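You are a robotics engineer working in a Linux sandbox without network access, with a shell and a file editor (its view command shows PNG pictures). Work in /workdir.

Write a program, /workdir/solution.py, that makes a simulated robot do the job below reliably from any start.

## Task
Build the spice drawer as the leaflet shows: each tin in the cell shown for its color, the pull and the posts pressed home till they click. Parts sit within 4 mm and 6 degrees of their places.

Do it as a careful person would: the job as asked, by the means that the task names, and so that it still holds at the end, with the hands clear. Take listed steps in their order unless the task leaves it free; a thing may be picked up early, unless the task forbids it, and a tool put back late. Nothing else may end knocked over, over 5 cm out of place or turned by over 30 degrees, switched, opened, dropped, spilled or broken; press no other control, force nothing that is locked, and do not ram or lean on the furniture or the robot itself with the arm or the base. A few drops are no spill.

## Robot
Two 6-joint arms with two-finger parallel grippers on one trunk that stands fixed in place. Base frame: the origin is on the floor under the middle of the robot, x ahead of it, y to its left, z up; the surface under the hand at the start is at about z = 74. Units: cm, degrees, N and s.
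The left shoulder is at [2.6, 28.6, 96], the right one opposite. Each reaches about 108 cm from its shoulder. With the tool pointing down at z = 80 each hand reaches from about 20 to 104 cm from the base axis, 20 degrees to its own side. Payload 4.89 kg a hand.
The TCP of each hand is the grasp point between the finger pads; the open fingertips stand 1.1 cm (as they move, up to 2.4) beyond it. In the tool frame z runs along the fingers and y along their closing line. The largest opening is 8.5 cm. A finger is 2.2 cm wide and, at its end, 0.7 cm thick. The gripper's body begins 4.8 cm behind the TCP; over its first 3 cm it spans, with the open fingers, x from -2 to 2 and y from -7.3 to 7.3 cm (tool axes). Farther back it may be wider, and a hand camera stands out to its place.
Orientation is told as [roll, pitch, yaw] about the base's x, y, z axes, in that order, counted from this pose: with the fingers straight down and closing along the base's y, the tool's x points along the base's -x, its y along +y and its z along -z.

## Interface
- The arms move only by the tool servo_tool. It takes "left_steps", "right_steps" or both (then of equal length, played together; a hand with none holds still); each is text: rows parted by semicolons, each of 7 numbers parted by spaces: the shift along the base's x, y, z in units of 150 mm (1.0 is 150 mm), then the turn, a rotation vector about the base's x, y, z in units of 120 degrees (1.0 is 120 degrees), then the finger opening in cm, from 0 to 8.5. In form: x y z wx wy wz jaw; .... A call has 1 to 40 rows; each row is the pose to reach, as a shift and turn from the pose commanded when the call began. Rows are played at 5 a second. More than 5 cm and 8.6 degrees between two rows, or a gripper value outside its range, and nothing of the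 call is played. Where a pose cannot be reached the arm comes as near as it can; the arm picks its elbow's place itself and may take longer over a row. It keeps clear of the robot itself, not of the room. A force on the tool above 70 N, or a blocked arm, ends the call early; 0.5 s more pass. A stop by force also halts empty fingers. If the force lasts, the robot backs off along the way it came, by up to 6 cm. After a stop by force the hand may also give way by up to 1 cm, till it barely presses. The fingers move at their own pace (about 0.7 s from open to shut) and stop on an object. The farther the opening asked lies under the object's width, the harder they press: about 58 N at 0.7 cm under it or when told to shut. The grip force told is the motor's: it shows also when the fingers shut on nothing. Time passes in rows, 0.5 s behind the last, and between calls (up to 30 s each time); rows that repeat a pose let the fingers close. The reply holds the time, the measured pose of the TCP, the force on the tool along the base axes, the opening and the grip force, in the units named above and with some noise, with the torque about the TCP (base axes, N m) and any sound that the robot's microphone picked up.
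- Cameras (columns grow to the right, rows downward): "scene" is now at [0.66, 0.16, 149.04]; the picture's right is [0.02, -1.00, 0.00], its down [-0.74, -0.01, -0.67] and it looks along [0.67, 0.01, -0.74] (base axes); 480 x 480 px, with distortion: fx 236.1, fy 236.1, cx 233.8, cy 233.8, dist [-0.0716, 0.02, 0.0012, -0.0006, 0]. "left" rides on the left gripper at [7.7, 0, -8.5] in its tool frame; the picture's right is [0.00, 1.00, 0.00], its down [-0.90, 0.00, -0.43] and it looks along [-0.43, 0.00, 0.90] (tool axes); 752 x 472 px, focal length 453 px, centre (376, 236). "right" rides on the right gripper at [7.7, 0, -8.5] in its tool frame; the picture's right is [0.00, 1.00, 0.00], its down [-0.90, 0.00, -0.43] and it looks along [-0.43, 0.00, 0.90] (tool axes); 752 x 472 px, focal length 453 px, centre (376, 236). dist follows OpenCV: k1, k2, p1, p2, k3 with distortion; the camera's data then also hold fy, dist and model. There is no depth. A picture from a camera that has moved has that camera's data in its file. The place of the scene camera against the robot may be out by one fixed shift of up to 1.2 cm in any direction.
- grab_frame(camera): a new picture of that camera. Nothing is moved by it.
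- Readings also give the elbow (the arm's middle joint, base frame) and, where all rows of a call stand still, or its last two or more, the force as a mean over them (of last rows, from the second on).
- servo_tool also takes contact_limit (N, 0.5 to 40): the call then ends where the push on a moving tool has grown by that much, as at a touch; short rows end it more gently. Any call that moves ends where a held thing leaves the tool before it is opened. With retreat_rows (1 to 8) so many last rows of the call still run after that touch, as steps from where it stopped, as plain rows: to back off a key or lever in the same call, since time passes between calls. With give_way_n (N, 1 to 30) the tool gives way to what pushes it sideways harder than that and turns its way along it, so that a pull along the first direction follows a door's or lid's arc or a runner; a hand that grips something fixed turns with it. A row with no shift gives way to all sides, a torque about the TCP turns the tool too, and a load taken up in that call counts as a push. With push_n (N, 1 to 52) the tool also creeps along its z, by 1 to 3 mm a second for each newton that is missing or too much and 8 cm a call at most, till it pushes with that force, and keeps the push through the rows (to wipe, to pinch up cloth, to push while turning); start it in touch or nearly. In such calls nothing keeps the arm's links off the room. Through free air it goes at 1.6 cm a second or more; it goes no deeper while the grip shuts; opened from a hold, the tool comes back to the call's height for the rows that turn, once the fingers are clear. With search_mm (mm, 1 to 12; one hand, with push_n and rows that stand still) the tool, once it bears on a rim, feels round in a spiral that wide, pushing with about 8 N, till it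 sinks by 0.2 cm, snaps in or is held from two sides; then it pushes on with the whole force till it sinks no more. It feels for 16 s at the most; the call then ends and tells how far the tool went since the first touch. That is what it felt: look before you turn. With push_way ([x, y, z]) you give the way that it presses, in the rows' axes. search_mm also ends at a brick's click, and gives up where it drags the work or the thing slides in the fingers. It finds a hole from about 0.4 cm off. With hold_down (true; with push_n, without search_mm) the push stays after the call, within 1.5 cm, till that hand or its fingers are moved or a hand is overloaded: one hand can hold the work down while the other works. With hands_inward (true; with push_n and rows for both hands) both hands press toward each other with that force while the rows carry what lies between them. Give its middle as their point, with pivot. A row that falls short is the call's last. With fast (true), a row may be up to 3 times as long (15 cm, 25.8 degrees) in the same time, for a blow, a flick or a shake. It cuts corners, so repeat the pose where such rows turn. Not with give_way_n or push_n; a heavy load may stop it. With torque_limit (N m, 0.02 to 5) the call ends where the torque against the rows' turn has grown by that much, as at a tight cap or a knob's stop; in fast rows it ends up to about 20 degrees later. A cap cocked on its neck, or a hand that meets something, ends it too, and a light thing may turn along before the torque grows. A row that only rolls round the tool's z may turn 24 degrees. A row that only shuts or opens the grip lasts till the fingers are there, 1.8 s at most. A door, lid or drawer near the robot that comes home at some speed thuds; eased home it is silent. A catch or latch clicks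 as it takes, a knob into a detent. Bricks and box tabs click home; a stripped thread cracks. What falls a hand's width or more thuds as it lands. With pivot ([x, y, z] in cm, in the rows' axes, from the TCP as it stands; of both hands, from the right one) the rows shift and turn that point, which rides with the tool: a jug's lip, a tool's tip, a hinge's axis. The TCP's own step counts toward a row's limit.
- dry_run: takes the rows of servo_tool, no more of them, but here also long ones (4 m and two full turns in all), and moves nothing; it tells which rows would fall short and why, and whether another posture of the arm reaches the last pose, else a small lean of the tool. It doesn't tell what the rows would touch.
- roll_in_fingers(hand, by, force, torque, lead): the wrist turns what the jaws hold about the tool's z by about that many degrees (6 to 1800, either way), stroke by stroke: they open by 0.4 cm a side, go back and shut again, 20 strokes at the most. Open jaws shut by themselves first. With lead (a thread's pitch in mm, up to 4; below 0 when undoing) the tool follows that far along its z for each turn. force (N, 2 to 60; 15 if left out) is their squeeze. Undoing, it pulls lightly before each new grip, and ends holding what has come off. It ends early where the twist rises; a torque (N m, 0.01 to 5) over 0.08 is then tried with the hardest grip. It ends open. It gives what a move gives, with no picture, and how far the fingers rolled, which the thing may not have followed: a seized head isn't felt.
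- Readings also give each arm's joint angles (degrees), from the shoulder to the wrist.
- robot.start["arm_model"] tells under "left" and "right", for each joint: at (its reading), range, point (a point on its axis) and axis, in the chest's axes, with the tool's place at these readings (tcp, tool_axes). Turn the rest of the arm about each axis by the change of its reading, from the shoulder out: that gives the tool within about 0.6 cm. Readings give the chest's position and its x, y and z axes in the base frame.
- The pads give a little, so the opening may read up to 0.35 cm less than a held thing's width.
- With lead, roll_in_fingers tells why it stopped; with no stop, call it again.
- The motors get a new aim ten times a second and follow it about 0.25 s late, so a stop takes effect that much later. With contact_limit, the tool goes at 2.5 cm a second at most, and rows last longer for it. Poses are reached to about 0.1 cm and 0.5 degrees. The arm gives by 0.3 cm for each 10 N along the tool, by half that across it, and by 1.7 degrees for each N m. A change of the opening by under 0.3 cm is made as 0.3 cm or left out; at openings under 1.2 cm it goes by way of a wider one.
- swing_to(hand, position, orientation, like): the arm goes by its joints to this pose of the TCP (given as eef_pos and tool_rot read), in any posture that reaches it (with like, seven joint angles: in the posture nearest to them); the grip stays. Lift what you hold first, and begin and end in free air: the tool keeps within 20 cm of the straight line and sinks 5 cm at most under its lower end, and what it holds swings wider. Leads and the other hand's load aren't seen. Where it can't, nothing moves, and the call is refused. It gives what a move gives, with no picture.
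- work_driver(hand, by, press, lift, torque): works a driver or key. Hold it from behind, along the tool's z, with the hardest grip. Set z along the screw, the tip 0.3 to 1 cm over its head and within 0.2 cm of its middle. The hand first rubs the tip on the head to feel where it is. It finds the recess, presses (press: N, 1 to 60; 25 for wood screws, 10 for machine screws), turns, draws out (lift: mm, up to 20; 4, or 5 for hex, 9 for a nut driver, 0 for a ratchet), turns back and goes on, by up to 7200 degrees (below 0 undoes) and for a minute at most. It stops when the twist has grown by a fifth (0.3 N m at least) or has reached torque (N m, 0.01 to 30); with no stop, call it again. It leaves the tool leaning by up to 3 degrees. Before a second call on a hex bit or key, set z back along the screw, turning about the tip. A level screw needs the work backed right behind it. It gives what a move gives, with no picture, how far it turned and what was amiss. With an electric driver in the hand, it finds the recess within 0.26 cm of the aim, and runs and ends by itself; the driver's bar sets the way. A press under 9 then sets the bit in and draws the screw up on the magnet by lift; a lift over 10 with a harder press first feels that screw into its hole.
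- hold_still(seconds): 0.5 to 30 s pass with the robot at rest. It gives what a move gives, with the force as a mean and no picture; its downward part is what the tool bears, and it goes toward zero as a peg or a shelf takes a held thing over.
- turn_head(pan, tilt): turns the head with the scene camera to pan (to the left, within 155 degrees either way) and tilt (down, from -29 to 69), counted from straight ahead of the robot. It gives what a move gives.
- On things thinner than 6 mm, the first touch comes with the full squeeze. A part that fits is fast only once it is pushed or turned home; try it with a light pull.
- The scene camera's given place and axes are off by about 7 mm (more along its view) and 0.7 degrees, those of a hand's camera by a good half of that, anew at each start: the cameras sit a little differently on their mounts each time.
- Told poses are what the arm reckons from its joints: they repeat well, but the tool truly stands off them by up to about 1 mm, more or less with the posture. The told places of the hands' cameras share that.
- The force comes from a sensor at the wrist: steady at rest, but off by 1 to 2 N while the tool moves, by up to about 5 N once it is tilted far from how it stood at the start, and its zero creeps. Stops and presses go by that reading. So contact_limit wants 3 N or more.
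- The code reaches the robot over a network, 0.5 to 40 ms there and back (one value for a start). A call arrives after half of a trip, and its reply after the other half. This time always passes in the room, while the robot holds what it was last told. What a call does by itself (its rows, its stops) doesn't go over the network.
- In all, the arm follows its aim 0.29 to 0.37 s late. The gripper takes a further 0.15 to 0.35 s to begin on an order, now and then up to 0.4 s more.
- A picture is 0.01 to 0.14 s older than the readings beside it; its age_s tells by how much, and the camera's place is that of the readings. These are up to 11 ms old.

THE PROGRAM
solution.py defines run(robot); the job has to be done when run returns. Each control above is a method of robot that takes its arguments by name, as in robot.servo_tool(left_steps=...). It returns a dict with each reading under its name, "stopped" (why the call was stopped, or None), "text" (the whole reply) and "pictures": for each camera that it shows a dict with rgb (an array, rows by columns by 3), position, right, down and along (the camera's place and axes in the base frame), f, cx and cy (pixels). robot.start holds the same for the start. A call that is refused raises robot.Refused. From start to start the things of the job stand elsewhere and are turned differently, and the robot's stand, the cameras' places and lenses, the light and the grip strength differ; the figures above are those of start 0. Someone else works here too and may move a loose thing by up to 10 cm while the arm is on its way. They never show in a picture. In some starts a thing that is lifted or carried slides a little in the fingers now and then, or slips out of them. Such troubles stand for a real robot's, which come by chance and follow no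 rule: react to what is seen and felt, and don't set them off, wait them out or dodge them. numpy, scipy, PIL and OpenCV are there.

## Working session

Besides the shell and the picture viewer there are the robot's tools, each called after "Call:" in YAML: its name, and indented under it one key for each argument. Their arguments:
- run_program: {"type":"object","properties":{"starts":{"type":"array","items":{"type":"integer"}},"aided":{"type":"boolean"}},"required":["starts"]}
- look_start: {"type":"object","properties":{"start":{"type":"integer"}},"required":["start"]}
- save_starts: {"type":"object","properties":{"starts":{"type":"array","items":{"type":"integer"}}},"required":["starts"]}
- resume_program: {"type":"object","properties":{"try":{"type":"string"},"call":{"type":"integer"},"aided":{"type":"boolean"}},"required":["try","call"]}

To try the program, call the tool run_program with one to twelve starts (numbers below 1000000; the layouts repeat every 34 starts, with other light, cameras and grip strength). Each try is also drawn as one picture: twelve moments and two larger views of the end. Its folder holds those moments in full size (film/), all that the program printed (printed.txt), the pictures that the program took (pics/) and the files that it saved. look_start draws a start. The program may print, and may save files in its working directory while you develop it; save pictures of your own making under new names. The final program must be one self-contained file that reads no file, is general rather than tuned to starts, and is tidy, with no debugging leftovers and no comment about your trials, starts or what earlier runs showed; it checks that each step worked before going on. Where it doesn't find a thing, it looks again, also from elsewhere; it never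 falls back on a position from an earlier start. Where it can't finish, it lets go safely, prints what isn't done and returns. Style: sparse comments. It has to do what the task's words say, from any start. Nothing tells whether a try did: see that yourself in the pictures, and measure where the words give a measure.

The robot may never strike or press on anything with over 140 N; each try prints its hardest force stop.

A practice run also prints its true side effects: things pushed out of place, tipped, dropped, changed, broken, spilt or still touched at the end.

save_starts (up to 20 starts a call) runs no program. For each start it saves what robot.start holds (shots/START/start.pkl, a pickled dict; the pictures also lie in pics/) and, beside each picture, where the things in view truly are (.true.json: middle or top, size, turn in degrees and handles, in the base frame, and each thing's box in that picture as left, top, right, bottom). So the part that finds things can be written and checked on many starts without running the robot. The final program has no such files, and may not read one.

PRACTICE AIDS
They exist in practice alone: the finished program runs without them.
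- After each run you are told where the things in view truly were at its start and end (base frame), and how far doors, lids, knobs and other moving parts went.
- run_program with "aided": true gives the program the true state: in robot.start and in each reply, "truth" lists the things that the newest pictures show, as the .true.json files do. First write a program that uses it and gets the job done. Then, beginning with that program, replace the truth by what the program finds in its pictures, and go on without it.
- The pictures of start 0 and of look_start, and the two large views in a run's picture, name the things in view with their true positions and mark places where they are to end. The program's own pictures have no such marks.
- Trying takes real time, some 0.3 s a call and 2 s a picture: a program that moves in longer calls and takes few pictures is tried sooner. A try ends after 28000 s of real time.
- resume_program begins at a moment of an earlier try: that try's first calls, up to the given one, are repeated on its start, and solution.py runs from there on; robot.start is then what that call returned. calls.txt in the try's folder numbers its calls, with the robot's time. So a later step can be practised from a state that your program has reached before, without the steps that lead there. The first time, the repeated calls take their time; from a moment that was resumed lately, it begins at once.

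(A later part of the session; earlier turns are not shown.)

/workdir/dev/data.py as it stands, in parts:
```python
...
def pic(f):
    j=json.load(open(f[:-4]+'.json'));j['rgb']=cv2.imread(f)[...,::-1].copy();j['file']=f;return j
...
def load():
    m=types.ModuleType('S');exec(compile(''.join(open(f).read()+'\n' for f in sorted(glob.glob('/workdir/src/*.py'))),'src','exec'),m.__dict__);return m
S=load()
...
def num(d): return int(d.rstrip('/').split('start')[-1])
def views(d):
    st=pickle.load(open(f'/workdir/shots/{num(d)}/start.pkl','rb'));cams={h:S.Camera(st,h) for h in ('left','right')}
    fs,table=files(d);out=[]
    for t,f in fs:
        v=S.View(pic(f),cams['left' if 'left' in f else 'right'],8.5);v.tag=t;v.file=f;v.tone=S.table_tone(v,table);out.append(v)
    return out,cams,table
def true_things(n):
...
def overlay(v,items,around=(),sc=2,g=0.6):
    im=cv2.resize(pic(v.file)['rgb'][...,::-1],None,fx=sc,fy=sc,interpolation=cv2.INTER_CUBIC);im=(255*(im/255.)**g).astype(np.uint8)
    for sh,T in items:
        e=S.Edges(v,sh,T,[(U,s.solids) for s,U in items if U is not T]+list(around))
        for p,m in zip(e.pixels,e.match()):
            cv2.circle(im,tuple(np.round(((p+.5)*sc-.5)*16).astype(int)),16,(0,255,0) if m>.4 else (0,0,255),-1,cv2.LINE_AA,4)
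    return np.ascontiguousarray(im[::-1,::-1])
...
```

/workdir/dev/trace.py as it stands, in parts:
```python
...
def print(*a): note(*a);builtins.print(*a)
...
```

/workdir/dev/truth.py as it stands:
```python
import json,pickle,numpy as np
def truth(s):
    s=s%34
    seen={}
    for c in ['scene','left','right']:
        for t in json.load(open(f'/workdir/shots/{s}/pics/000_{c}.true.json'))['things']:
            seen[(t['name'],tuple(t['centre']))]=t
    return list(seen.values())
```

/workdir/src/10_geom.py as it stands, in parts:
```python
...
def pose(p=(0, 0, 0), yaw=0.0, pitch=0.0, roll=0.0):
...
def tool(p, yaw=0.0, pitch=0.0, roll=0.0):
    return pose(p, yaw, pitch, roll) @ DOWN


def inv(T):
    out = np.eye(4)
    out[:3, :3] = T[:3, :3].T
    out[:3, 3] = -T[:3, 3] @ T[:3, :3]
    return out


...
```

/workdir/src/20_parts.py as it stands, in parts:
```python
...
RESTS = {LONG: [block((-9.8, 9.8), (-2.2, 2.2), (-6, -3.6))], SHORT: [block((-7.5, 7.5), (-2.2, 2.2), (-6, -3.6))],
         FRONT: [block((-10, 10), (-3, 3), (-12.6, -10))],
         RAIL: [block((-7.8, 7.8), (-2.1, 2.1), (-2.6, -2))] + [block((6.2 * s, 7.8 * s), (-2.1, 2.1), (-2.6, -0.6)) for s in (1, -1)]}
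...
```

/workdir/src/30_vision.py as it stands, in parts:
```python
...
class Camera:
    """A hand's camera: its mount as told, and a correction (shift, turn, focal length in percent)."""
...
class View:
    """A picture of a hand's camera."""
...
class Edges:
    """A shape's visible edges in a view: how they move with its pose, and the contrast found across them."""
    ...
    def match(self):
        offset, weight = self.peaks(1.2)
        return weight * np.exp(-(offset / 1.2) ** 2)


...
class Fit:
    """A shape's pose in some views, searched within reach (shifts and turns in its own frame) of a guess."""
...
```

Call:
run_program:
  starts: [4,17,19,32]

```text
start 4: the program ran to its end; ended at 255 s after 130 calls; force stops 0; side effects: sp long0 is still touched; picture: runs/011_start4/film.png
truly, at the start (base frame, cm): spice drawer box middle [69.9, -3.7, 77.1], turned -86.0 degrees; long divider middle [87.2, -5.3, 77.3], turned -92.0 degrees; long divider middle [90.8, -5.4, 77.3], turned -92.0 degrees; short divider middle [73.9, 38.0, 77.3], turned 4.0 degrees; short divider middle [74.2, 34.2, 77.3], turned 4.0 degrees; short divider middle [74.5, 30.4, 77.3], turned 4.0 degrees; slotted drawer front middle [76.3, 16.9, 80.6], turned -92.0 degrees; paprika tin middle [69.5, -34.9, 77.9], turned -105.0 degrees; basil tin middle [68.5, -24.5, 77.9], turned -101.0 degrees; curry tin middle [53.2, -26.5, 77.9], turned 11.0 degrees; salt tin middle [79.8, -54.4, 77.9], turned 47.0 degrees; gallery rail middle [72.0, -41.7, 76.1], turned 0.0 degrees; gallery rail middle [72.0, -45.9, 76.1], turned 0.0 degrees; edge pull middle [92.7, 42.5, 74.9], turned 23.0 degrees; rail post middle [85.1, -24.1, 78.1], turned -91.0 degrees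; rail post middle [85.0, -28.3, 78.1], turned -91.0 degrees
truly, at the end (base frame, cm): spice drawer box middle [69.9, -3.8, 77.1], turned -86.0 degrees; long divider middle [66.6, -4.0, 83.7], turned -86.0 degrees; long divider middle [90.7, -5.4, 77.3], turned -92.0 degrees; short divider middle [73.9, 38.0, 77.3], turned 4.0 degrees; short divider middle [74.2, 34.2, 77.3], turned 4.0 degrees; short divider middle [74.5, 30.4, 77.3], turned 4.0 degrees; slotted drawer front middle [76.3, 16.9, 80.6], turned -92.0 degrees; paprika tin middle [69.5, -34.9, 77.9], turned -105.0 degrees; basil tin middle [68.5, -24.5, 77.9], turned -101.0 degrees; curry tin middle [53.2, -26.5, 77.9], turned 11.0 degrees; gallery rail middle [72.0, -41.7, 76.1], turned 0.0 degrees; edge pull middle [92.7, 42.5, 74.9], turned 23.0 degrees; rail post middle [85.1, -24.1, 78.1], turned -91.0 degrees; rail post middle [85.0, -28.3, 78.1], turned -91.0 degrees; rail post middle [84.9, -32.5, 78.1], turned -91.0 degrees; rail post middle [84.8, -36.7, 78.1], turned -91.0 degrees
Not done: the long divider would not go in

start 17: the program ran to its end; ended at 133 s after 81 calls; force stops 0; side effects: sp long0 is still touched; picture: runs/011_start17/film.png
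truly, at the start (base frame, cm): spice drawer box middle [67.0, 1.5, 77.1], turned -91.0 degrees; long divider middle [85.3, -1.9, 77.3], turned -73.0 degrees; long divider middle [88.8, -0.9, 77.3], turned -73.0 degrees; short divider middle [65.4, 41.4, 77.3], turned 21.0 degrees; short divider middle [66.7, 37.8, 77.3], turned 21.0 degrees; short divider middle [68.0, 34.3, 77.3], turned 21.0 degrees; slotted drawer front middle [67.6, 22.8, 80.6], turned -94.0 degrees; paprika tin middle [74.9, -21.4, 77.9], turned -114.0 degrees; basil tin middle [96.4, -25.5, 77.9], turned -142.0 degrees; curry tin middle [59.3, -25.5, 77.9], turned -42.0 degrees; salt tin middle [66.8, -49.2, 77.9], turned -134.0 degrees; gallery rail middle [74.0, -36.7, 76.1], turned 0.0 degrees; gallery rail middle [74.0, -40.9, 76.1], turned 0.0 degrees; edge pull middle [93.4, 42.6, 74.9], turned 118.0 degrees; rail post middle [85.8, -18.1, 78.1], turned -92.0 degrees; rail post middle [85.6, -22.3, 78.1], turned -92.0 degrees
truly, at the end (base frame, cm): spice drawer box middle [67.0, 1.7, 77.1], turned -91.0 degrees; long divider middle [63.6, 1.1, 83.2], turned -91.0 degrees; long divider middle [88.8, -0.9, 77.3], turned -73.0 degrees; short divider middle [65.4, 41.4, 77.3], turned 21.0 degrees; short divider middle [66.7, 37.8, 77.3], turned 21.0 degrees; short divider middle [68.0, 34.3, 77.3], turned 21.0 degrees; slotted drawer front middle [67.6, 22.8, 80.6], turned -94.0 degrees; paprika tin middle [74.9, -21.4, 77.9], turned -114.0 degrees; basil tin middle [96.4, -25.5, 77.9], turned -142.0 degrees; curry tin middle [59.3, -25.5, 77.9], turned -42.0 degrees; edge pull middle [93.4, 42.6, 74.9], turned 118.0 degrees; rail post middle [85.8, -18.1, 78.1], turned -92.0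 degrees; slotted rest middle [67.6, 22.8, 75.2], turned -4.0 degrees; slotted rest middle [87.1, -1.4, 75.2], turned -73.0 degrees; drilled block middle [85.5, -24.4, 75.2], turned -92.0 degrees; slotted rest middle [66.7, 37.8, 75.2], turned 21.0 degrees
Not done: the long divider would not go in

start 19: the program ran to its end; ended at 173 s after 94 calls; force stops 0; side effects: sp long1 is still touched; picture: runs/011_start19/film.png
truly, at the start (base frame, cm): spice drawer box middle [53.3, -42.9, 77.1], turned -136.0 degrees; long divider middle [66.8, -54.3, 77.3], turned -142.0 degrees; long divider middle [69.0, -57.1, 77.3], turned -142.0 degrees; short divider middle [85.5, -15.8, 77.3], turned -16.0 degrees; short divider middle [84.5, -19.4, 77.3], turned -16.0 degrees; short divider middle [83.4, -23.1, 77.3], turned -16.0 degrees; slotted drawer front middle [70.5, -27.3, 80.6], turned -125.0 degrees; paprika tin middle [26.5, -60.8, 77.9], turned -165.0 degrees; basil tin middle [23.5, -85.3, 77.9], turned 95.0 degrees; curry tin middle [35.3, -55.9, 77.9], turned -131.0 degrees; salt tin middle [57.1, -82.3, 77.9], turned -145.0 degrees; gallery rail middle [33.2, -78.3, 76.1], turned -44.0 degrees; gallery rail middle [30.3, -81.3, 76.1], turned -44.0 degrees; edge pull middle [97.2, -39.3, 74.9], turned 167.0 degrees; rail post middle [47.0, -63.8, 78.1], turned -115.0 degrees; rail post middle [45.2, -67.6, 78.1], turned -115.0 degrees
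truly, at the end (base frame, cm): spice drawer box middle [53.3, -43.0, 77.1], turned -136.0 degrees; long divider middle [66.8, -54.3, 77.3], turned -142.0 degrees; long divider middle [51.0, -40.5, 83.4], turned -136.0 degrees; short divider middle [85.5, -15.8, 77.3], turned -16.0 degrees; short divider middle [84.5, -19.4, 77.3], turned -16.0 degrees; short divider middle [83.4, -23.1, 77.3], turned -16.0 degrees; slotted drawer front middle [70.5, -27.3, 80.6], turned -125.0 degrees; basil tin middle [23.5, -85.3, 77.9], turned 95.0 degrees; curry tin middle [35.3, -55.9, 77.9], turned -131.0 degrees; salt tin middle [57.1, -82.3, 77.9], turned -145.0 degrees; gallery rail middle [30.3, -81.3, 76.1], turned -44.0 degrees; edge pull middle [97.2, -39.3, 74.9], turned 167.0 degrees; rail post middle [47.0, -63.8, 78.1], turned -115.0 degrees; rail post middle [45.2, -67.6, 78.1], turned -115.0 degrees; rail post middle [43.4, -71.4, 78.1], turned -115.0 degrees; rail post middle [41.6, -75.2, 78.1], turned -115.0 degrees
Not done: the long divider would not go in

start 32: the program ran to its end; ended at 134 s after 82 calls; force stops 0; side effects: sp long0 is still touched; picture: runs/011_start32/film.png
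truly, at the start (base frame, cm): spice drawer box middle [68.6, 4.9, 77.1], turned -90.0 degrees; long divider middle [86.7, -1.2, 77.3], turned -88.0 degrees; long divider middle [90.3, -1.1, 77.3], turned -88.0 degrees; short divider middle [76.9, 44.1, 77.3], turned -19.0 degrees; short divider middle [75.7, 40.5, 77.3], turned -19.0 degrees; short divider middle [74.5, 36.9, 77.3], turned -19.0 degrees; slotted drawer front middle [74.0, 27.2, 80.6], turned -90.0 degrees; paprika tin middle [71.4, -48.0, 77.9], turned -136.0 degrees; basil tin middle [71.9, -23.7, 77.9], turned -84.0 degrees; curry tin middle [63.5, -18.6, 77.9], turned -84.0 degrees; salt tin middle [62.4, -27.8, 77.9], turned -143.0 degrees; gallery rail middle [75.1, -36.1, 76.1], turned -2.0 degrees; gallery rail middle [75.0, -40.3, 76.1], turned -2.0 degrees; edge pull middle [95.7, 29.7, 74.9], turned 148.0 degrees; rail post middle [81.5, -14.4, 78.1], turned -89.0 degrees; rail post middle [81.6, -18.6, 78.1], turned -89.0 degrees
truly, at the end (base frame, cm): spice drawer box middle [68.6, 4.9, 77.1], turned -90.0 degrees; long divider middle [65.5, 3.7, 83.3], turned -90.0 degrees; long divider middle [90.4, -1.1, 77.3], turned -88.0 degrees; short divider middle [76.9, 44.1, 77.3], turned -19.0 degrees; short divider middle [75.7, 40.5, 77.3], turned -19.0 degrees; short divider middle [74.5, 36.9, 77.3], turned -19.0 degrees; slotted drawer front middle [74.0, 27.2, 80.6], turned -90.0 degrees; basil tin middle [71.9, -23.7, 77.9], turned -84.0 degrees; curry tin middle [63.5, -18.6, 77.9], turned -84.0 degrees; salt tin middle [62.4, -27.8, 77.9], turned -143.0 degrees; edge pull middle [95.7, 29.7, 74.9], turned 148.0 degrees; rail post middle [81.5, -14.4, 78.1], turned -89.0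 degrees; rail post middle [81.6, -18.6, 78.1], turned -89.0 degrees; rail post middle [81.7, -22.8, 78.1], turned -89.0 degrees; slotted rest middle [88.7, -1.1, 75.2], turned -88.0 degrees; slotted rest middle [74.0, 27.2, 75.2], turned 0.0 degrees
Not done: the long divider would not go in
```

```bash
cd /workdir; grep -v '^    ~' runs/011_start17/log.txt | cut -c1-260; echo; sed -n '/=====/,$p' runs/011_start17/log.txt | grep '^    ~' | cut -c1-230 | head -50
```

```text
calibrated left [-0.28 -0.05  0.3   0.35  0.56 -0.03 -0.18] 6 [67.15  0.99 80.05] [88.95  0.01 -0.  ]
calibrated right [ 0.23  0.07  1.17 -0.21 -0.01  0.09  0.02] 5 [66.9   1.07 80.09] [88.93  0.02 -0.02]
box [66.9   1.07 80.09] 88.9
front [67.75 22.79 86.6 ] 175.8
blue tin [ 66.68 -48.95  81.8 ] 1.0
yellow tin [ 59.19 -25.44  81.8 ] 1.0
green tin [ 96.27 -25.46  81.8 ] 1.0
red tin [ 74.79 -21.32  81.8 ] 1.0
short divider [65.57 41.29 80.  ] 20.7
short divider [66.87 37.8  80.  ] 20.7
short divider [68.19 34.24 80.  ] 20.8
long divider [88.77 -0.78 80.  ] 106.8
long divider [85.32 -1.8  80.  ] 106.7
post rack [ 85.48 -24.35  76.4 ] 88.0
rail [ 73.91 -40.79  76.6 ] -0.0
rail [ 73.92 -36.59  76.6 ] 0.0
pull [93.53 42.58 75.85] 27.6
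post [ 85.25 -30.65  81.2 ] 88.0
post [ 85.4  -26.45  81.2 ] 88.0
post [ 85.55 -22.25  81.2 ] 88.0
post [ 85.7  -18.06  81.2 ] 88.0
{'red': (-9.9, 0.0), 'green': (-3.3, 6.6), 'blue': (9.9, 0.0), 'yellow': (3.3, -6.6)}
which way box -91.06828909103122 10.528228944567456
which way front 175.83854590577667 14.919719916483722
which way pull 27.62545558431235 16.830457078606322
===== long divider
chose long divider right 1.6 grip [ 0.    0.   -0.11] [ 0. -0.  0.] put [88.93  0.02 -0.02] 2.2 0
sight long divider #39 q 0.72 n 97 col 0.43 [ 0.24  0.07  0.    0.   -0.    0.46] [0.02 0.   0.   0.   0.   0.04]
in hand #43 q 0.52 n 51 [-0.04  0.11 -0.04 -0.06 -0.03  0.33] [0.01 0.01 0.02 0.06 0.19 0.07] loose 0.62 [-0.2   0.11 -0.39 -0.    0.34  0.32]
in hand #46 q 0.63 n 54 [ 0.27  0.1  -0.02  0.02 -0.1   0.12] [0.01 0.01 0.03 0.06 0.18 0.07] loose 0.69 [-0.2   0.09 -0.43  0.    0.99  0.07]
box q 0.89 n 97 [-0.05 -0.01 -0.01 -0.    0.   -0.03] [0.01 0.   0.01 0.   0.   0.03]
in hand #48 q 0.62 n 54 [ 0.27  0.1  -0.03  0.03 -0.11  0.09] [0.01 0.01 0.03 0.06 0.18 0.06] loose 0.68 [-0.19  0.09 -0.44  0.    0.6   0.07]
box q 0.89 n 71 [-0.01  0.02 -0.03  0.    0.   -0.04] [0.01 0.   0.01 0.   0.   0.03]
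  off 0 [-0.02  0.01 -0.02 -0.05]
  left 2.77
in hand #52 q 0.48 n 50 [-0.06  0.07  0.03  0.07 -0.   -0.07] [0.01 0.01 0.02 0.06 0.19 0.09] loose 0.65 [0.02 0.09 0.43 0.   4.55 0.08]
box q 0.90 n 67 [ 0.01 -0.02  0.03  0.    0.    0.01] [0.01 0.   0.01 0.   0.   0.03]
  off 1 [-0.02  0.18 -0.02  0.09]
  left 4.11
in hand #56 q 0.53 n 50 [-0.16  0.08  0.07  0.06  0.   -0.01] [0.01 0.01 0.03 0.06 0.19 0.09] loose 0.72 [-0.03  0.1  -0.04  0.    7.61  0.13]
box q 0.86 n 70 [-0.06  0.02 -0.04  0.    0.   -0.06] [0.01 0.   0.01 0.   0.   0.03]
  off 2 [-0.   -0.13 -0.   -0.16]
  left 5.06
in hand #62 q 0.51 n 50 [-0.    0.09 -0.01  0.06  0.01  0.04] [0.01 0.01 0.03 0.06 0.19 0.08] loose 0.66 [-0.02  0.1   0.24  0.    4.58  0.1 ]
box q 0.86 n 70 [-0.04 -0.05 -0.01  0.    0.   -0.07] [0.01 0.   0.01 0.   0.   0.03]
  off 3 [ 0.09  0.01  0.09 -0.02]
  left 4.55
in hand #66 q 0.53 n 50 [-0.02  0.08  0.01  0.06  0.02  0.01] [0.01 0.01 0.04 0.06 0.19 0.08] loose 0.74 [-0.05  0.09 -0.1   0.    7.33  0.08]
box q 0.89 n 70 [-0.02  0.03  0.02  0.    0.   -0.03] [0.01 0.   0.01 0.   0.   0.03]
  off 4 [-0.15  0.06 -0.15  0.04]
  left 2.77
in hand #72 q 0.48 n 49 [-0.04  0.08  0.05  0.06  0.04 -0.05] [0.01 0.01 0.02 0.06 0.2  0.1 ] loose 0.61 [-0.06  0.09  0.26  0.    5.89 -0.  ]
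box q 0.88 n 72 [-0.04 -0.03  0.01  0.    0.    0.02] [0.01 0.   0.01 0.   0.   0.03]
  off 5 [-0.02  0.19 -0.02  0.14]
  left 4.25
in hand #77 q 0.52 n 50 [-0.13  0.08  0.07  0.04  0.07  0.1 ] [0.01 0.01 0.02 0.07 0.18 0.09] loose 0.77 [-0.01  0.09 -0.13 -0.    9.27  0.14]
box q 0.88 n 70 [-0.01  0.01 -0.03 -0.    0.    0.01] [0.01 0.   0.01 0.   0.   0.03]
  off 6 [-0.05 -0.22 -0.05 -0.21]
  left 4.72
in hand #81 q 0.54 n 50 [-0.16  0.09  0.06  0.03  0.01  0.11] [0.01 0.01 0.03 0.06 0.19 0.08] loose 0.77 [-0.04  0.09 -0.12  0.    8.95  0.09]
box q 0.86 n 70 [-0.05  0.    0.01 -0.    0.   -0.07] [0.01 0.   0.01 0.   0.   0.03]
Not done: the long divider would not go in

    ~38 t: 83.2 r [85.35 -1.78 91.85] [106.8  -0.    0. ] e [0.05 0.11] F [ 0.5  0.  -0.2] M [0.01 0.07 0.01] w 8.51  
    ~40 t: 85.3 r [85.21 -1.6  83.87] [107.2   0.1   0. ] e [0.03 0.11] F [ 0.2 -0.1  0. ] M [0.01 0.04 0.01] w 2.24  
    ~41 t: 87.7 r [85.19 -1.6  79.85] [107.2   0.1  -0.1] e [0.04 0.15] F [0.7 0.4 0. ] M [-0.07  0.1   0.03] w 2.24 {'contact_limit': 5} 
    ~42 t: 89.5 r [85.18 -1.58 79.97] [107.2   0.1  -0.1] e [0.12 0.  ] F [0.6 0.4 0.1] M [-0.07  0.05  0.01] w 0.61  
    ~44 t: 90.9 r [85.19 -1.59 82.89] [107.2   0.1  -0.1] e [0.08 0.  ] F [ 0.5  0.3 -1.4] M [-0.04  0.07  0.01] w 0.61  
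    ~45 t: 93.3 r [63.59  1.09 88.01] [88.7 -0.  -0.1] e [0.07 0.31] F [ 0.6  0.2 -0.3] M [-0.05  0.07  0.01] w 0.61  
    ~47 t: 94.8 r [63.65  0.97 85.96] [88.7 -0.  -0.1] e [0.06 0.26] F [ 0.6 -0.1 -0.5] M [-0.02  0.09  0.02] w 0.61  
    ~49 t: 95.9 r [63.67  0.95 85.95] [88.7  0.5 -0.6] e [0.03 0.02] F [ 0.5 -0.1 -0.6] M [0.01 0.07 0.  ] w 0.61  
    ~50 t: 99.2 r [63.62  0.96 82.82] [88.8  1.  -0.6] e [2.92 0.51] F [0.2 0.2 1.3] M [-0.22  0.05  0.02] w 0.61 {'contact_limit': 6} stopped in row 14 (right hand): touch
    ~51 t: 100.8 r [63.75  0.95 85.94] [88.8 -0.  -0.1] e [0.06 0.24] F [ 0.5  0.2 -1.1] M [-0.04  0.06  0.  ] w 0.61  
    ~53 t: 101.9 r [63.53  1.23 85.92] [88.8 -0.  -0.1] e [0.03 0.  ] F [ 0.5  0.  -0.7] M [0.01 0.06 0.01] w 0.61  
    ~54 t: 104.1 r [63.58  1.14 84.12] [88.8 -0.3 -0.1] e [4.26 0.3 ] F [ 0.4  0.2 -1.1] M [-0.04  0.06  0.01] w 0.61 {'contact_limit': 6} stopped in row 9 (right hand): touch
    ~55 t: 105.3 r [63.57  1.39 85.94] [89.3  0.4 -0.1] e [0.16 0.42] F [ 0.5  0.3 -1.1] M [-0.04  0.06 -0.03] w 0.61  
    ~57 t: 106.4 r [63.84  1.35 85.81] [88.8 -0.1 -0.6] e [0.09 0.01] F [ 0.2  0.1 -0.8] M [-0.03  0.04  0.  ] w 0.61  
    ~58 t: 107.4 r [63.71  1.46 85.88] [88.8  0.4 -0.6] e [0.08 0.01] F [ 0.5  0.  -0.9] M [-0.02  0.08  0.  ] w 0.61  
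    ~59 t: 108.4 r [63.84  1.44 85.84] [88.8  0.4 -0.1] e [0.05 0.01] F [ 0.5  0.2 -1.3] M [-0.05  0.08 -0.01] w 0.61  
    ~60 t: 109.9 r [63.9   1.36 84.99] [88.8  0.4 -0.1] e [5.21 0.  ] F [ 0.5 -1.6 -0.9] M [-0.12  0.06 -0.01] w 0.61 {'contact_limit': 6} stopped in row 5 (right hand): touch
    ~61 t: 110.9 r [63.59  1.5  85.82] [88.6  0.1 -0.1] e [0.13 0.28] F [ 1.1  0.4 -1.2] M [-0.04  0.09 -0.06] w 0.61  
    ~63 t: 112.0 r [63.67  1.39 85.9 ] [88.7  0.1 -0.1] e [0.03 0.1 ] F [ 0.2  0.4 -1.3] M [-0.08  0.02  0.  ] w 0.61  
    ~64 t: 113.9 r [63.72  1.33 84.56] [88.7  0.1 -0.1] e [4.7 0. ] F [ 0.4  0.2 -0.6] M [-0.03  0.06  0.02] w 0.61 {'contact_limit': 6} stopped in row 7 (right hand): touch
    ~65 t: 115.1 r [63.63  1.44 85.92] [88.7  0.1 -0.1] e [0.14 0.1 ] F [ 0.4  0.3 -1.4] M [-0.04  0.06  0.01] w 0.61  
    ~67 t: 116.2 r [63.71  1.23 85.91] [88.7  0.1 -0.6] e [0.08 0.01] F [ 0.3  0.4 -0.9] M [-0.05  0.07  0.  ] w 0.61  
    ~68 t: 117.2 r [63.71  1.23 85.9 ] [88.7  0.1 -0.6] e [0.01 0.5 ] F [ 0.6  0.2 -0.9] M [-0.02  0.11  0.  ] w 0.61  
    ~69 t: 118.2 r [63.63  1.2  85.97] [88.7  0.1 -0.1] e [0.11 0.01] F [ 0.6  0.4 -0.9] M [-0.06  0.09  0.  ] w 0.61  
    ~70 t: 121.4 r [63.65  1.24 82.78] [88.7  0.6 -0.1] e [2.92 0.5 ] F [ 0.7 -0.3  0.4] M [0.07 0.08 0.01] w 0.61 {'contact_limit': 6} stopped in row 13 (right hand): touch
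    ~71 t: 123.0 r [63.67  1.25 85.94] [88.7 -0.5 -0.2] e [0.1  0.61] F [ 0.7  0.4 -1. ] M [-0.07  0.09 -0.03] w 0.61  
    ~73 t: 124.1 r [63.46  1.48 85.81] [88.7  0.6 -0.1] e [0.04 0.16] F [ 0.3  0.2 -0.9] M [-0.02  0.05  0.  ] w 0.61  
    ~74 t: 125.0 r [63.48  1.38 85.89] [88.7 -0.  -0.2] e [0.03 0.15] F [ 0.5  0.4 -0.8] M [-0.06  0.08 -0.01] w 0.61  
    ~75 t: 127.2 r [63.54  1.3  84.23] [88.7  0.1 -0.2] e [4.4 0.1] F [ 0.4  0.  -1.1] M [-0.01  0.05 -0.01] w 0.61 {'contact_limit': 6} stopped in row 8 (right hand): touch
    ~76 t: 128.4 r [63.57  1.48 85.85] [88.7 -0.  -0.1] e [0.11 0.17] F [ 0.5  0.3 -1.2] M [-0.05  0.06  0.  ] w 0.61  
    ~78 t: 129.5 r [63.89  1.45 85.85] [88.7  0.1 -0.1] e [0.04 0.1 ] F [ 0.1  0.3 -0.8] M [-0.06  0.01 -0.01] w 0.61  
    ~79 t: 131.3 r [63.92  1.45 84.65] [88.7 -0.  -0.1] e [4.87 0.1 ] F [ 0.2 -1.5 -0.7] M [-0.03  0.04  0.  ] w 0.61 {'contact_limit': 6} stopped in row 7 (right hand): touch
    ~80 t: 132.5 r [63.61  1.58 85.83] [88.7 -0.  -0.1] e [0.1  0.08] F [ 0.5  0.6 -0.9] M [-0.09  0.08 -0.02] w 0.61  
```

View /workdir/runs/011_start17/film.png

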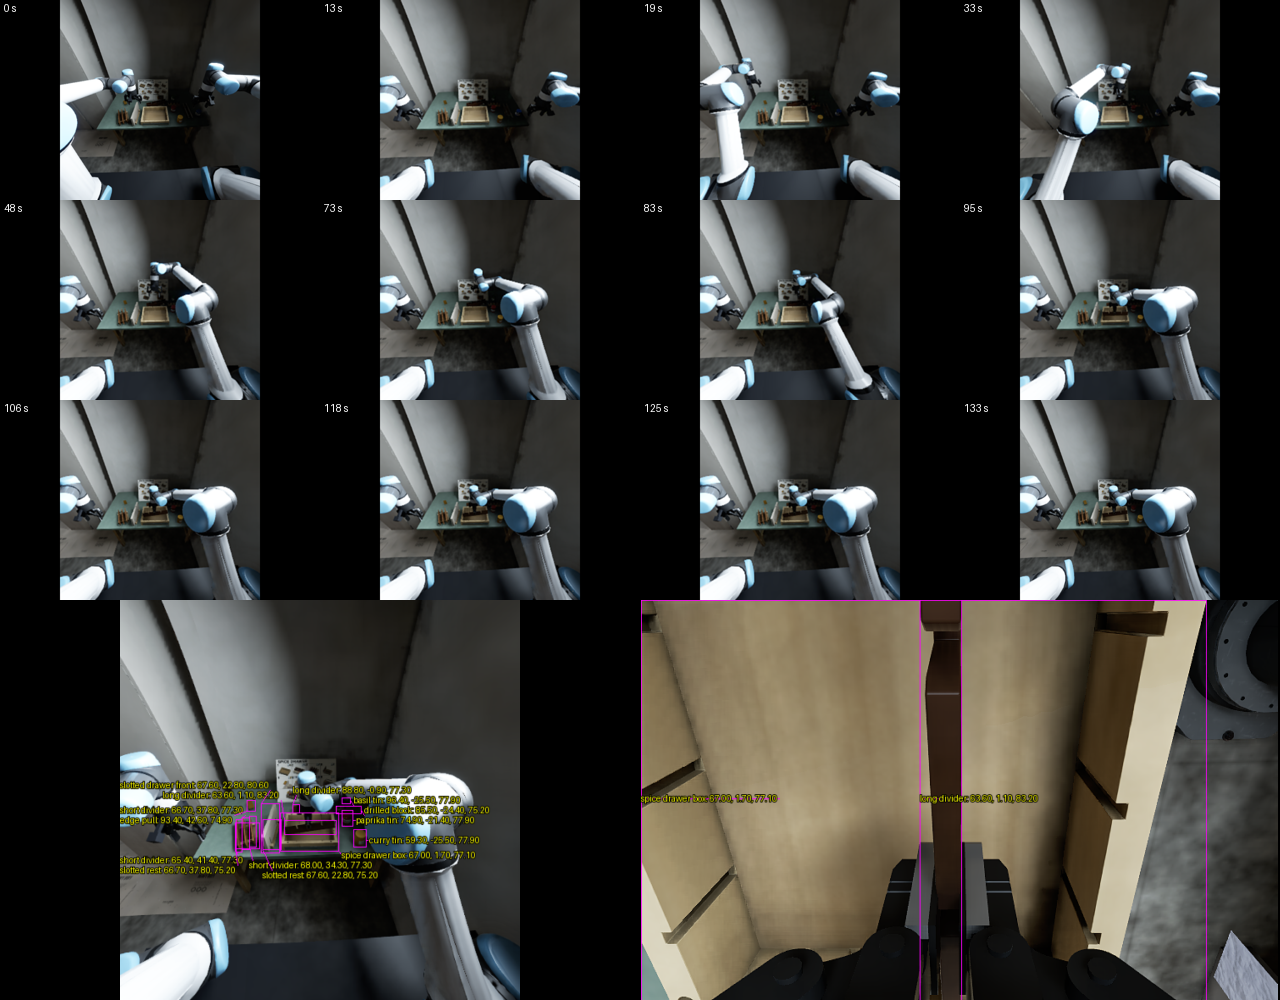

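```bash
cd /workdir; ls runs/011_start17/pics | head -60 | tr '\n' ' '; echo; sed -n 36,56p runs/011_start17/calls.txt | cut -c1-150; cat dev/show.py; for s in 4 19 32; do echo; sed -n '/=====/,$p' runs/011_start$s/log.txt | grep -v '^    ~' | head -12 | cut -c1-200; done
```

```text
000_left.json 000_left.png 000_right.json 000_right.png 000_scene.json 000_scene.png 003_right.json 003_right.png 006_right.json 006_right.png 008_right.json 008_right.png 010_right.json 010_right.png 014_left.json 014_left.png 016_left.json 016_left.png 019_left.json 019_left.png 021_left.json 021_left.png 024_left.json 024_left.png 026_left.json 026_left.png 029_left.json 029_left.png 031_left.json 031_left.png 035_right.json 035_right.png 038_right.json 038_right.png 040_right.json 040_right.png 043_right.json 043_right.png 046_right.json 046_right.png 049_right.json 049_right.png 054_right.json 054_right.png 057_right.json 057_right.png 060_right.json 060_right.png 065_right.json 065_right.png 069_right.json 069_right.png 076_right.json 076_right.png 081_right.json 081_right.png 088_right.json 088_right.png 094_right.json 094_right.png 
36 73.5 s servo_tool
37 73.5 s grab_frame
38 83.2 s servo_tool
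39 83.2 s grab_frame
40 85.3 s servo_tool
41 87.7 s servo_tool
42 89.5 s servo_tool
43 89.5 s grab_frame
44 90.9 s servo_tool
45 93.3 s servo_tool
46 93.4 s grab_frame
47 94.8 s servo_tool
48 94.9 s grab_frame
49 95.9 s servo_tool
50 99.2 s servo_tool
51 100.8 s servo_tool
52 100.8 s grab_frame
53 101.9 s servo_tool
54 104.1 s servo_tool
55 105.3 s servo_tool
56 105.3 s grab_frame
import cv2,sys,numpy as np,argparse
ap=argparse.ArgumentParser();ap.add_argument('f',nargs='+');ap.add_argument('-s',type=float,default=1);ap.add_argument('-g',type=float,default=0.7);ap.add_argument('-c',type=int,default=2);ap.add_argument('-r',action='store_true');ap.add_argument('-o',default='tmp/v.png');ap.add_argument('-b',type=int,nargs=4)
a=ap.parse_args();ims=[]
for f in a.f:
    im=cv2.imread(f)
    if a.b: im=im[a.b[1]:a.b[3],a.b[0]:a.b[2]]
    if a.r: im=im[::-1,::-1]
    im=cv2.resize(im,None,fx=a.s,fy=a.s,interpolation=cv2.INTER_CUBIC if a.s>=1 else cv2.INTER_AREA)
    im=(255*(im/255.)**a.g).astype(np.uint8)
    cv2.putText(im,'/'.join(f.split('/')[-3::2]),(3,12),0,0.4,(0,255,255),1)
    ims.append(im)
H=max(i.shape[0] for i in ims);W=max(i.shape[1] for i in ims)
ims=[cv2.copyMakeBorder(i,0,H-i.shape[0],0,W-i.shape[1],0) for i in ims]
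c=min(a.c,len(ims))
while len(ims)%c: ims.append(ims[0]*0)
cv2.imwrite(a.o,np.vstack([np.hstack(ims[i:i+c]) for i in range(0,len(ims),c)]))

===== long divider
chose long divider right 2.2 grip [ 0.    0.   -0.11] [ 0. -0.  0.] put [93.95  0.   -0.01] 2.2 0
sight long divider #88 q 0.75 n 95 col 0.63 [-0.78  0.11  0.    0.    0.    0.23] [0.02 0.   0.   0.   0.   0.04]
in hand #92 q 0.44 n 55 [-0.2   0.11  0.01  0.1   0.01 -0.08] [0.01 0.01 0.04 0.07 0.2  0.07] loose 0.47 [ 0.46  0.12  0.25 -0.   -0.06 -0.17]
in hand #95 q 0.58 n 54 [ 0.15  0.11  0.01  0.2   0.01 -0.1 ] [0.02 0.01 0.03 0.07 0.19 0.07] loose 0.57 [-0.21  0.1  -0.19  0.    3.18 -0.19]
box q 0.83 n 113 [ 0.07 -0.05  0.03  0.    0.   -0.04] [0.01 0.   0.01 0.   0.   0.03]
in hand #97 q 0.58 n 54 [ 0.16  0.11 -0.    0.19 -0.   -0.08] [0.03 0.01 0.03 0.07 0.19 0.08] loose 0.56 [-0.2   0.1  -0.19  0.    2.57 -0.14]
box q 0.83 n 92 [0.03 0.01 0.01 0.   0.   0.01] [0.01 0.   0.01 0.   0.   0.03]
  off 0 [ 0.02 -0.    0.02  0.1 ]
  left 2.63
in hand #103 q 0.43 n 56 [ 0.24  0.11 -0.01  0.15 -0.04 -0.04] [0.01 0.01 0.04 0.07 0.2  0.08] loose 0.65 [ 0.14  0.1  -0.15  0.   -8.99 -0.24]
box q 0.83 n 88 [-0.01 -0.01  0.    0.    0.    0.02] [0.01 0.   0.01 0.   0.   0.03]

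===== long divider
chose long divider right 0.1 grip [ 0.    0.   -0.11] [ 0. -0.  0.] put [44.22  0.02  0.03] 2.2 0
sight long divider #54 q 0.70 n 94 col 0.67 [-0.72 -0.03  0.   -0.    0.   -0.09] [0.02 0.   0.   0.   0.   0.04]
in hand #58 q 0.51 n 54 [-0.01  0.14  0.   -0.04  0.01  0.03] [0.01 0.01 0.04 0.06 0.2  0.07] loose 0.51 [-0.05  0.14  0.03 -0.    1.03  0.04]
in hand #61 q 0.53 n 49 [-0.01  0.09 -0.01 -0.09 -0.03 -0.27] [0.01 0.01 0.04 0.07 0.2  0.07] loose 0.58 [ 0.07  0.09 -0.51 -0.   -0.16 -0.16]
box q 0.82 n 96 [ 0.06  0.    0.16  0.    0.   -0.04] [0.01 0.   0.01 0.   0.   0.03]
in hand #63 q 0.53 n 49 [-0.01  0.09 -0.01 -0.1  -0.03 -0.31] [0.01 0.01 0.04 0.07 0.2  0.07] loose 0.63 [ 0.06  0.09 -0.57 -0.    1.57 -0.22]
box q 0.85 n 75 [ 0.01  0.02 -0.01  0.   -0.   -0.08] [0.01 0.   0.01 0.   0.   0.03]
  off 0 [-0.03 -0.03 -0.03  0.04]
  left 2.73
in hand #67 q 0.45 n 54 [ 0.15  0.1  -0.01 -0.09 -0.01 -0.11] [0.02 0.01 0.03 0.07 0.2  0.07] loose 0.64 [-0.11  0.09 -0.78 -0.   -9.89 -0.12]
box q 0.81 n 75 [-0.04 -0.01  0.02  0.   -0.    0.07] [0.01 0.   0.01 0.   0.   0.03]

===== long divider
chose long divider right 2.4 grip [-2.5   0.   -0.11] [180.  -0.   0.] put [-90.06  -0.01   0.02] 2.2 0
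sight long divider #39 q 0.82 n 82 col 0.58 [ 0.72 -0.11  0.    0.    0.   -0.53] [0.02 0.   0.   0.   0.   0.04]
in hand #43 q 0.65 n 26 [-0.13  0.02  0.01  0.02  0.01  0.05] [0.03 0.01 0.04 0.1  0.2  0.09] loose 0.62 [0.58 0.01 0.34 0.   3.93 0.14]
in hand #46 q 0.62 n 27 [-0.14  0.03 -0.    0.01  0.02 -0.14] [0.03 0.01 0.04 0.1  0.2  0.09] loose 0.67 [0.26 0.02 0.34 0.   7.03 0.02]
box q 0.91 n 111 [-0.02 -0.01  0.03  0.    0.   -0.01] [0.01 0.   0.01 0.   0.   0.03]
in hand #48 q 0.69 n 25 [ 0.13  0.02 -0.01  0.02  0.03  0.09] [0.04 0.01 0.04 0.1  0.2  0.09] loose 0.67 [0.25 0.02 0.27 0.   6.04 0.05]
box q 0.89 n 88 [ 0.02 -0.02  0.    0.   -0.    0.06] [0.01 0.   0.01 0.   0.   0.03]
  off 0 [ 0.01  0.04  0.01 -0.07]
  left 5.25
in hand #54 q 0.68 n 25 [ 0.03  0.03 -0.02  0.01  0.02 -0.15] [0.03 0.   0.04 0.1  0.2  0.09] loose 0.67 [ 1.02  0.03 -0.1   0.    2.16 -0.14]
box q 0.88 n 91 [ 0.01  0.   -0.    0.   -0.   -0.02] [0.01 0.   0.01 0.   0.   0.03]
```

```bash
cd /workdir; cat >> dev/data.py <<'E'
import copy
def runviews(d):
    st=pickle.load(open(f'/workdir/shots/{num(d)%34}/start.pkl','rb')) if not os.path.exists(d+'/mounts.pkl') else None
    fs=[f for f in sorted(glob.glob(d+'/pics/*.png')) if not os.path.basename(f).startswith('000') and 'scene' not in f]
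    out={}
    for rec,f in zip(pickle.load(open(d+'/views.pkl','rb')),fs):
        n,name,err,fingers=rec[:4]
        if st: cam=S.Camera(st,name)
        else: cam=S.Camera.__new__(S.Camera);cam.name=name;cam.mount=pickle.load(open(d+'/mounts.pkl','rb'))[name];cam.tone=rec[4]
        cam.error=err;v=S.View(pic(f),cam,8.5);v.fingers=fingers;v.file=f;v.number='#%d'%n;out[n]=v
    return out
E
cat > dev/t_ih.py <<'E'
from data import *
ims=[]
for s,n,g in ((17,48,(0,0,-.11)),(19,63,(0,0,-.11)),(4,97,(0,0,-.11)),(17,52,(0,0,-.11))):
    V=runviews(f'/workdir/runs/011_start{s}');v=V[n]
    T=v.hand@S.inv(S.tool(g))
    im=overlay(v,[(S.LONG,T)],sc=2,g=.5)[:,752-200:752+200];ims.append(im)
cv2.imwrite('/workdir/tmp/v.png',np.hstack(ims))
E
cd dev; python3 t_ih.py
```

```text
(no output)
```

View /workdir/tmp/v.png

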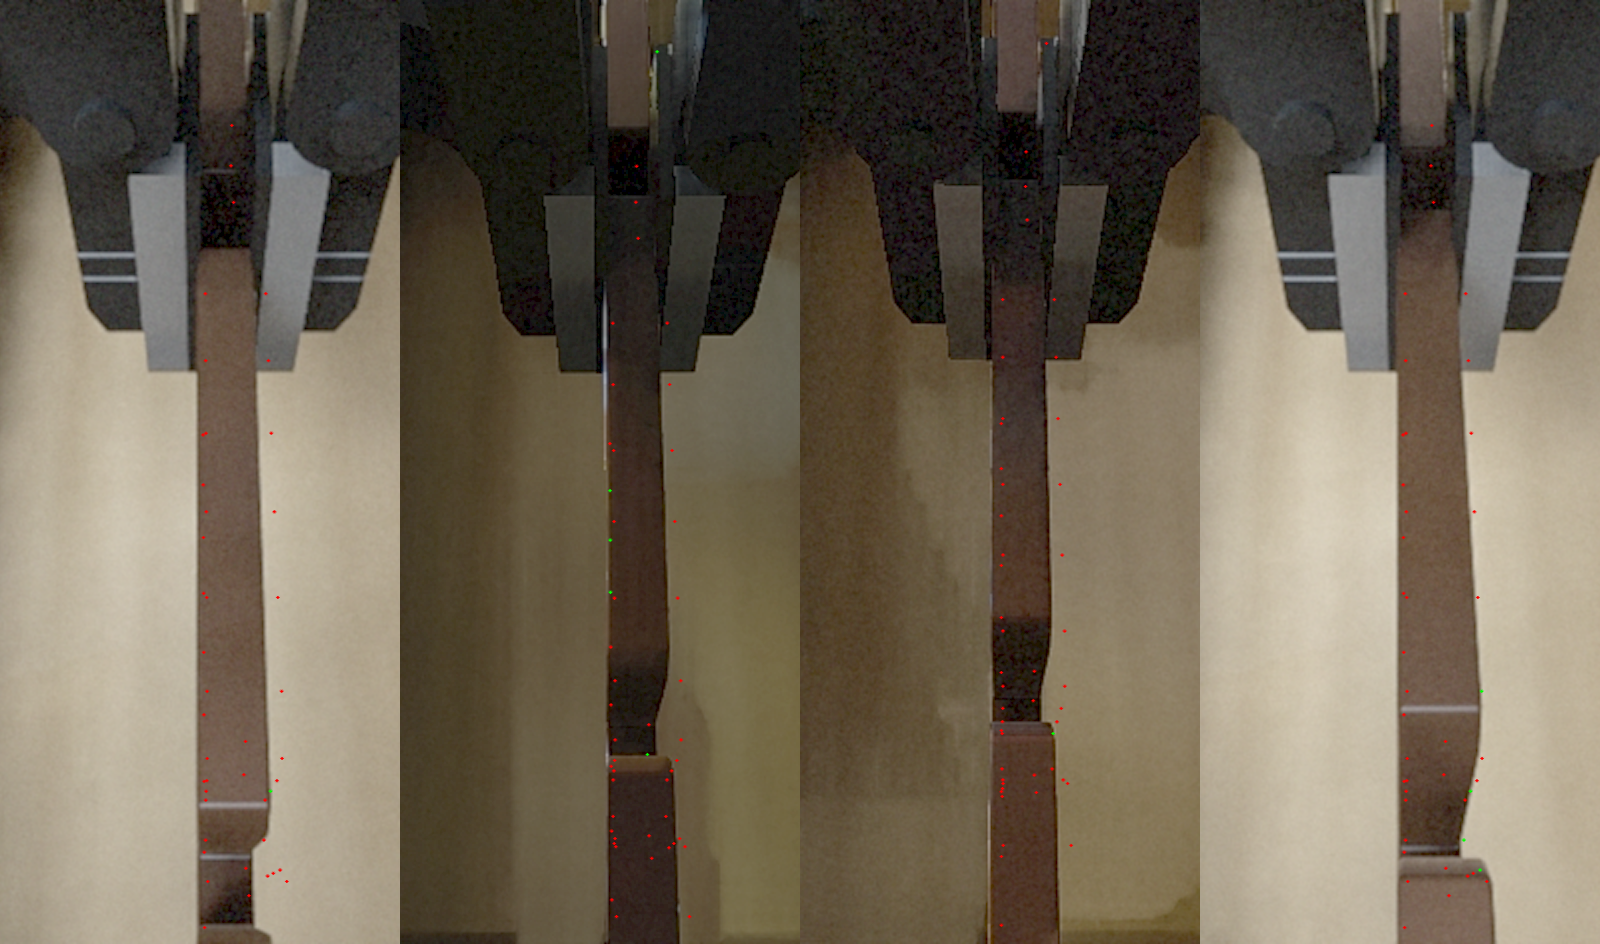

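```bash
cd /workdir/dev; grep -h calibrated ../runs/011_start{17,19,4,32}/log.txt; cat > t_ih.py <<'E'
from data import *
ims=[]
for s,n,p,w in ((17,39,(85.32,-1.8,80),106.7),(19,54,None,0),(4,88,None,0),(32,39,None,0)):
    V=runviews(f'/workdir/runs/011_start{s}');v=V[n]
    L=[T for sh,T in true_things(s) if sh is S.LONG];T=min(L,key=lambda T:np.linalg.norm(T[:3,3]-v.hand[:3,3]))
    rest=[(T,S.RESTS[S.LONG])]
    T=S.Fit(S.LONG,T,[v],(0,.5,0,0,0,1.5),rest).pose
    sc=[]
    for x in np.arange(-1,1.01,.1):
        e=S.Edges(v,S.LONG,T@S.pose((x,0,0)),rest);k=np.abs(e.moves[:,0])>8;sc.append(e.match()[k].sum())
    print(s,np.array(sc).round(1),k.sum())
    im=overlay(v,[(S.LONG,T)],rest,sc=2,g=.5)[:,752-200:752+200];ims.append(im)
cv2.imwrite('/workdir/tmp/v.png',np.hstack(ims))
E
python3 t_ih.py
```

```text
calibrated left [-0.28 -0.05  0.3   0.35  0.56 -0.03 -0.18] 6 [67.15  0.99 80.05] [88.95  0.01 -0.  ]
calibrated right [ 0.23  0.07  1.17 -0.21 -0.01  0.09  0.02] 5 [66.9   1.07 80.09] [88.93  0.02 -0.02]
calibrated right [ 0.33  0.05  0.08 -0.04  0.23  0.05  0.04] 7 [ 53.02 -43.13  80.16] [44.18  0.03  0.02]
calibrated left [-0.18  0.16  0.67 -0.02  0.05 -0.45  0.33] 4 [ 53.02 -43.38  80.  ] [44.27  0.02  0.03]
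calibrated left [-0.29  0.49  1.57 -0.15 -0.06 -0.32  0.06] 5 [70.02 -4.18 80.23] [94.1 -0.  -0. ]
calibrated right [ 0.24 -0.12 -0.38  0.12 -0.08 -0.03  0.37] 6 [69.85 -4.09 80.37] [93.95  0.   -0.01]
calibrated left [ 0.04 -0.17  0.43  0.07 -0.07  0.08  0.16] 7 [68.61  4.2  79.98] [89.78 -0.   -0.02]
calibrated right [-0.07 -0.33 -0.21  0.06 -0.32  0.04  0.07] 6 [68.78  4.48 80.13] [89.94  0.01 -0.02]
17 [2.1 0.5 1.1 0.3 0.6 0.4 1.6 2.2 0.3 3.8 3.4 2.4 0.5 0.7 0.1 0.7 2.5 0.4 1.1 0.4 1.6] 10
19 [1.1 0.1 0.8 0.2 1.2 1.1 1.  2.  0.5 5.  4.3 2.  0.1 0.7 0.  0.3 3.  0.9 1.6 0.6 1.2] 10
4 [1.1 0.2 0.5 0.8 1.7 0.9 0.9 1.1 2.2 5.4 1.7 0.9 0.3 0.7 0.7 1.2 1.5 0.8 0.9 1.7 2.1] 12
32 [0.9 0.1 0.2 2.3 0.3 0.1 0.2 0.3 0.3 2.4 3.9 0.8 0.  1.2 1.2 0.4 0.1 0.5 0.5 0.2 1.8] 11
```

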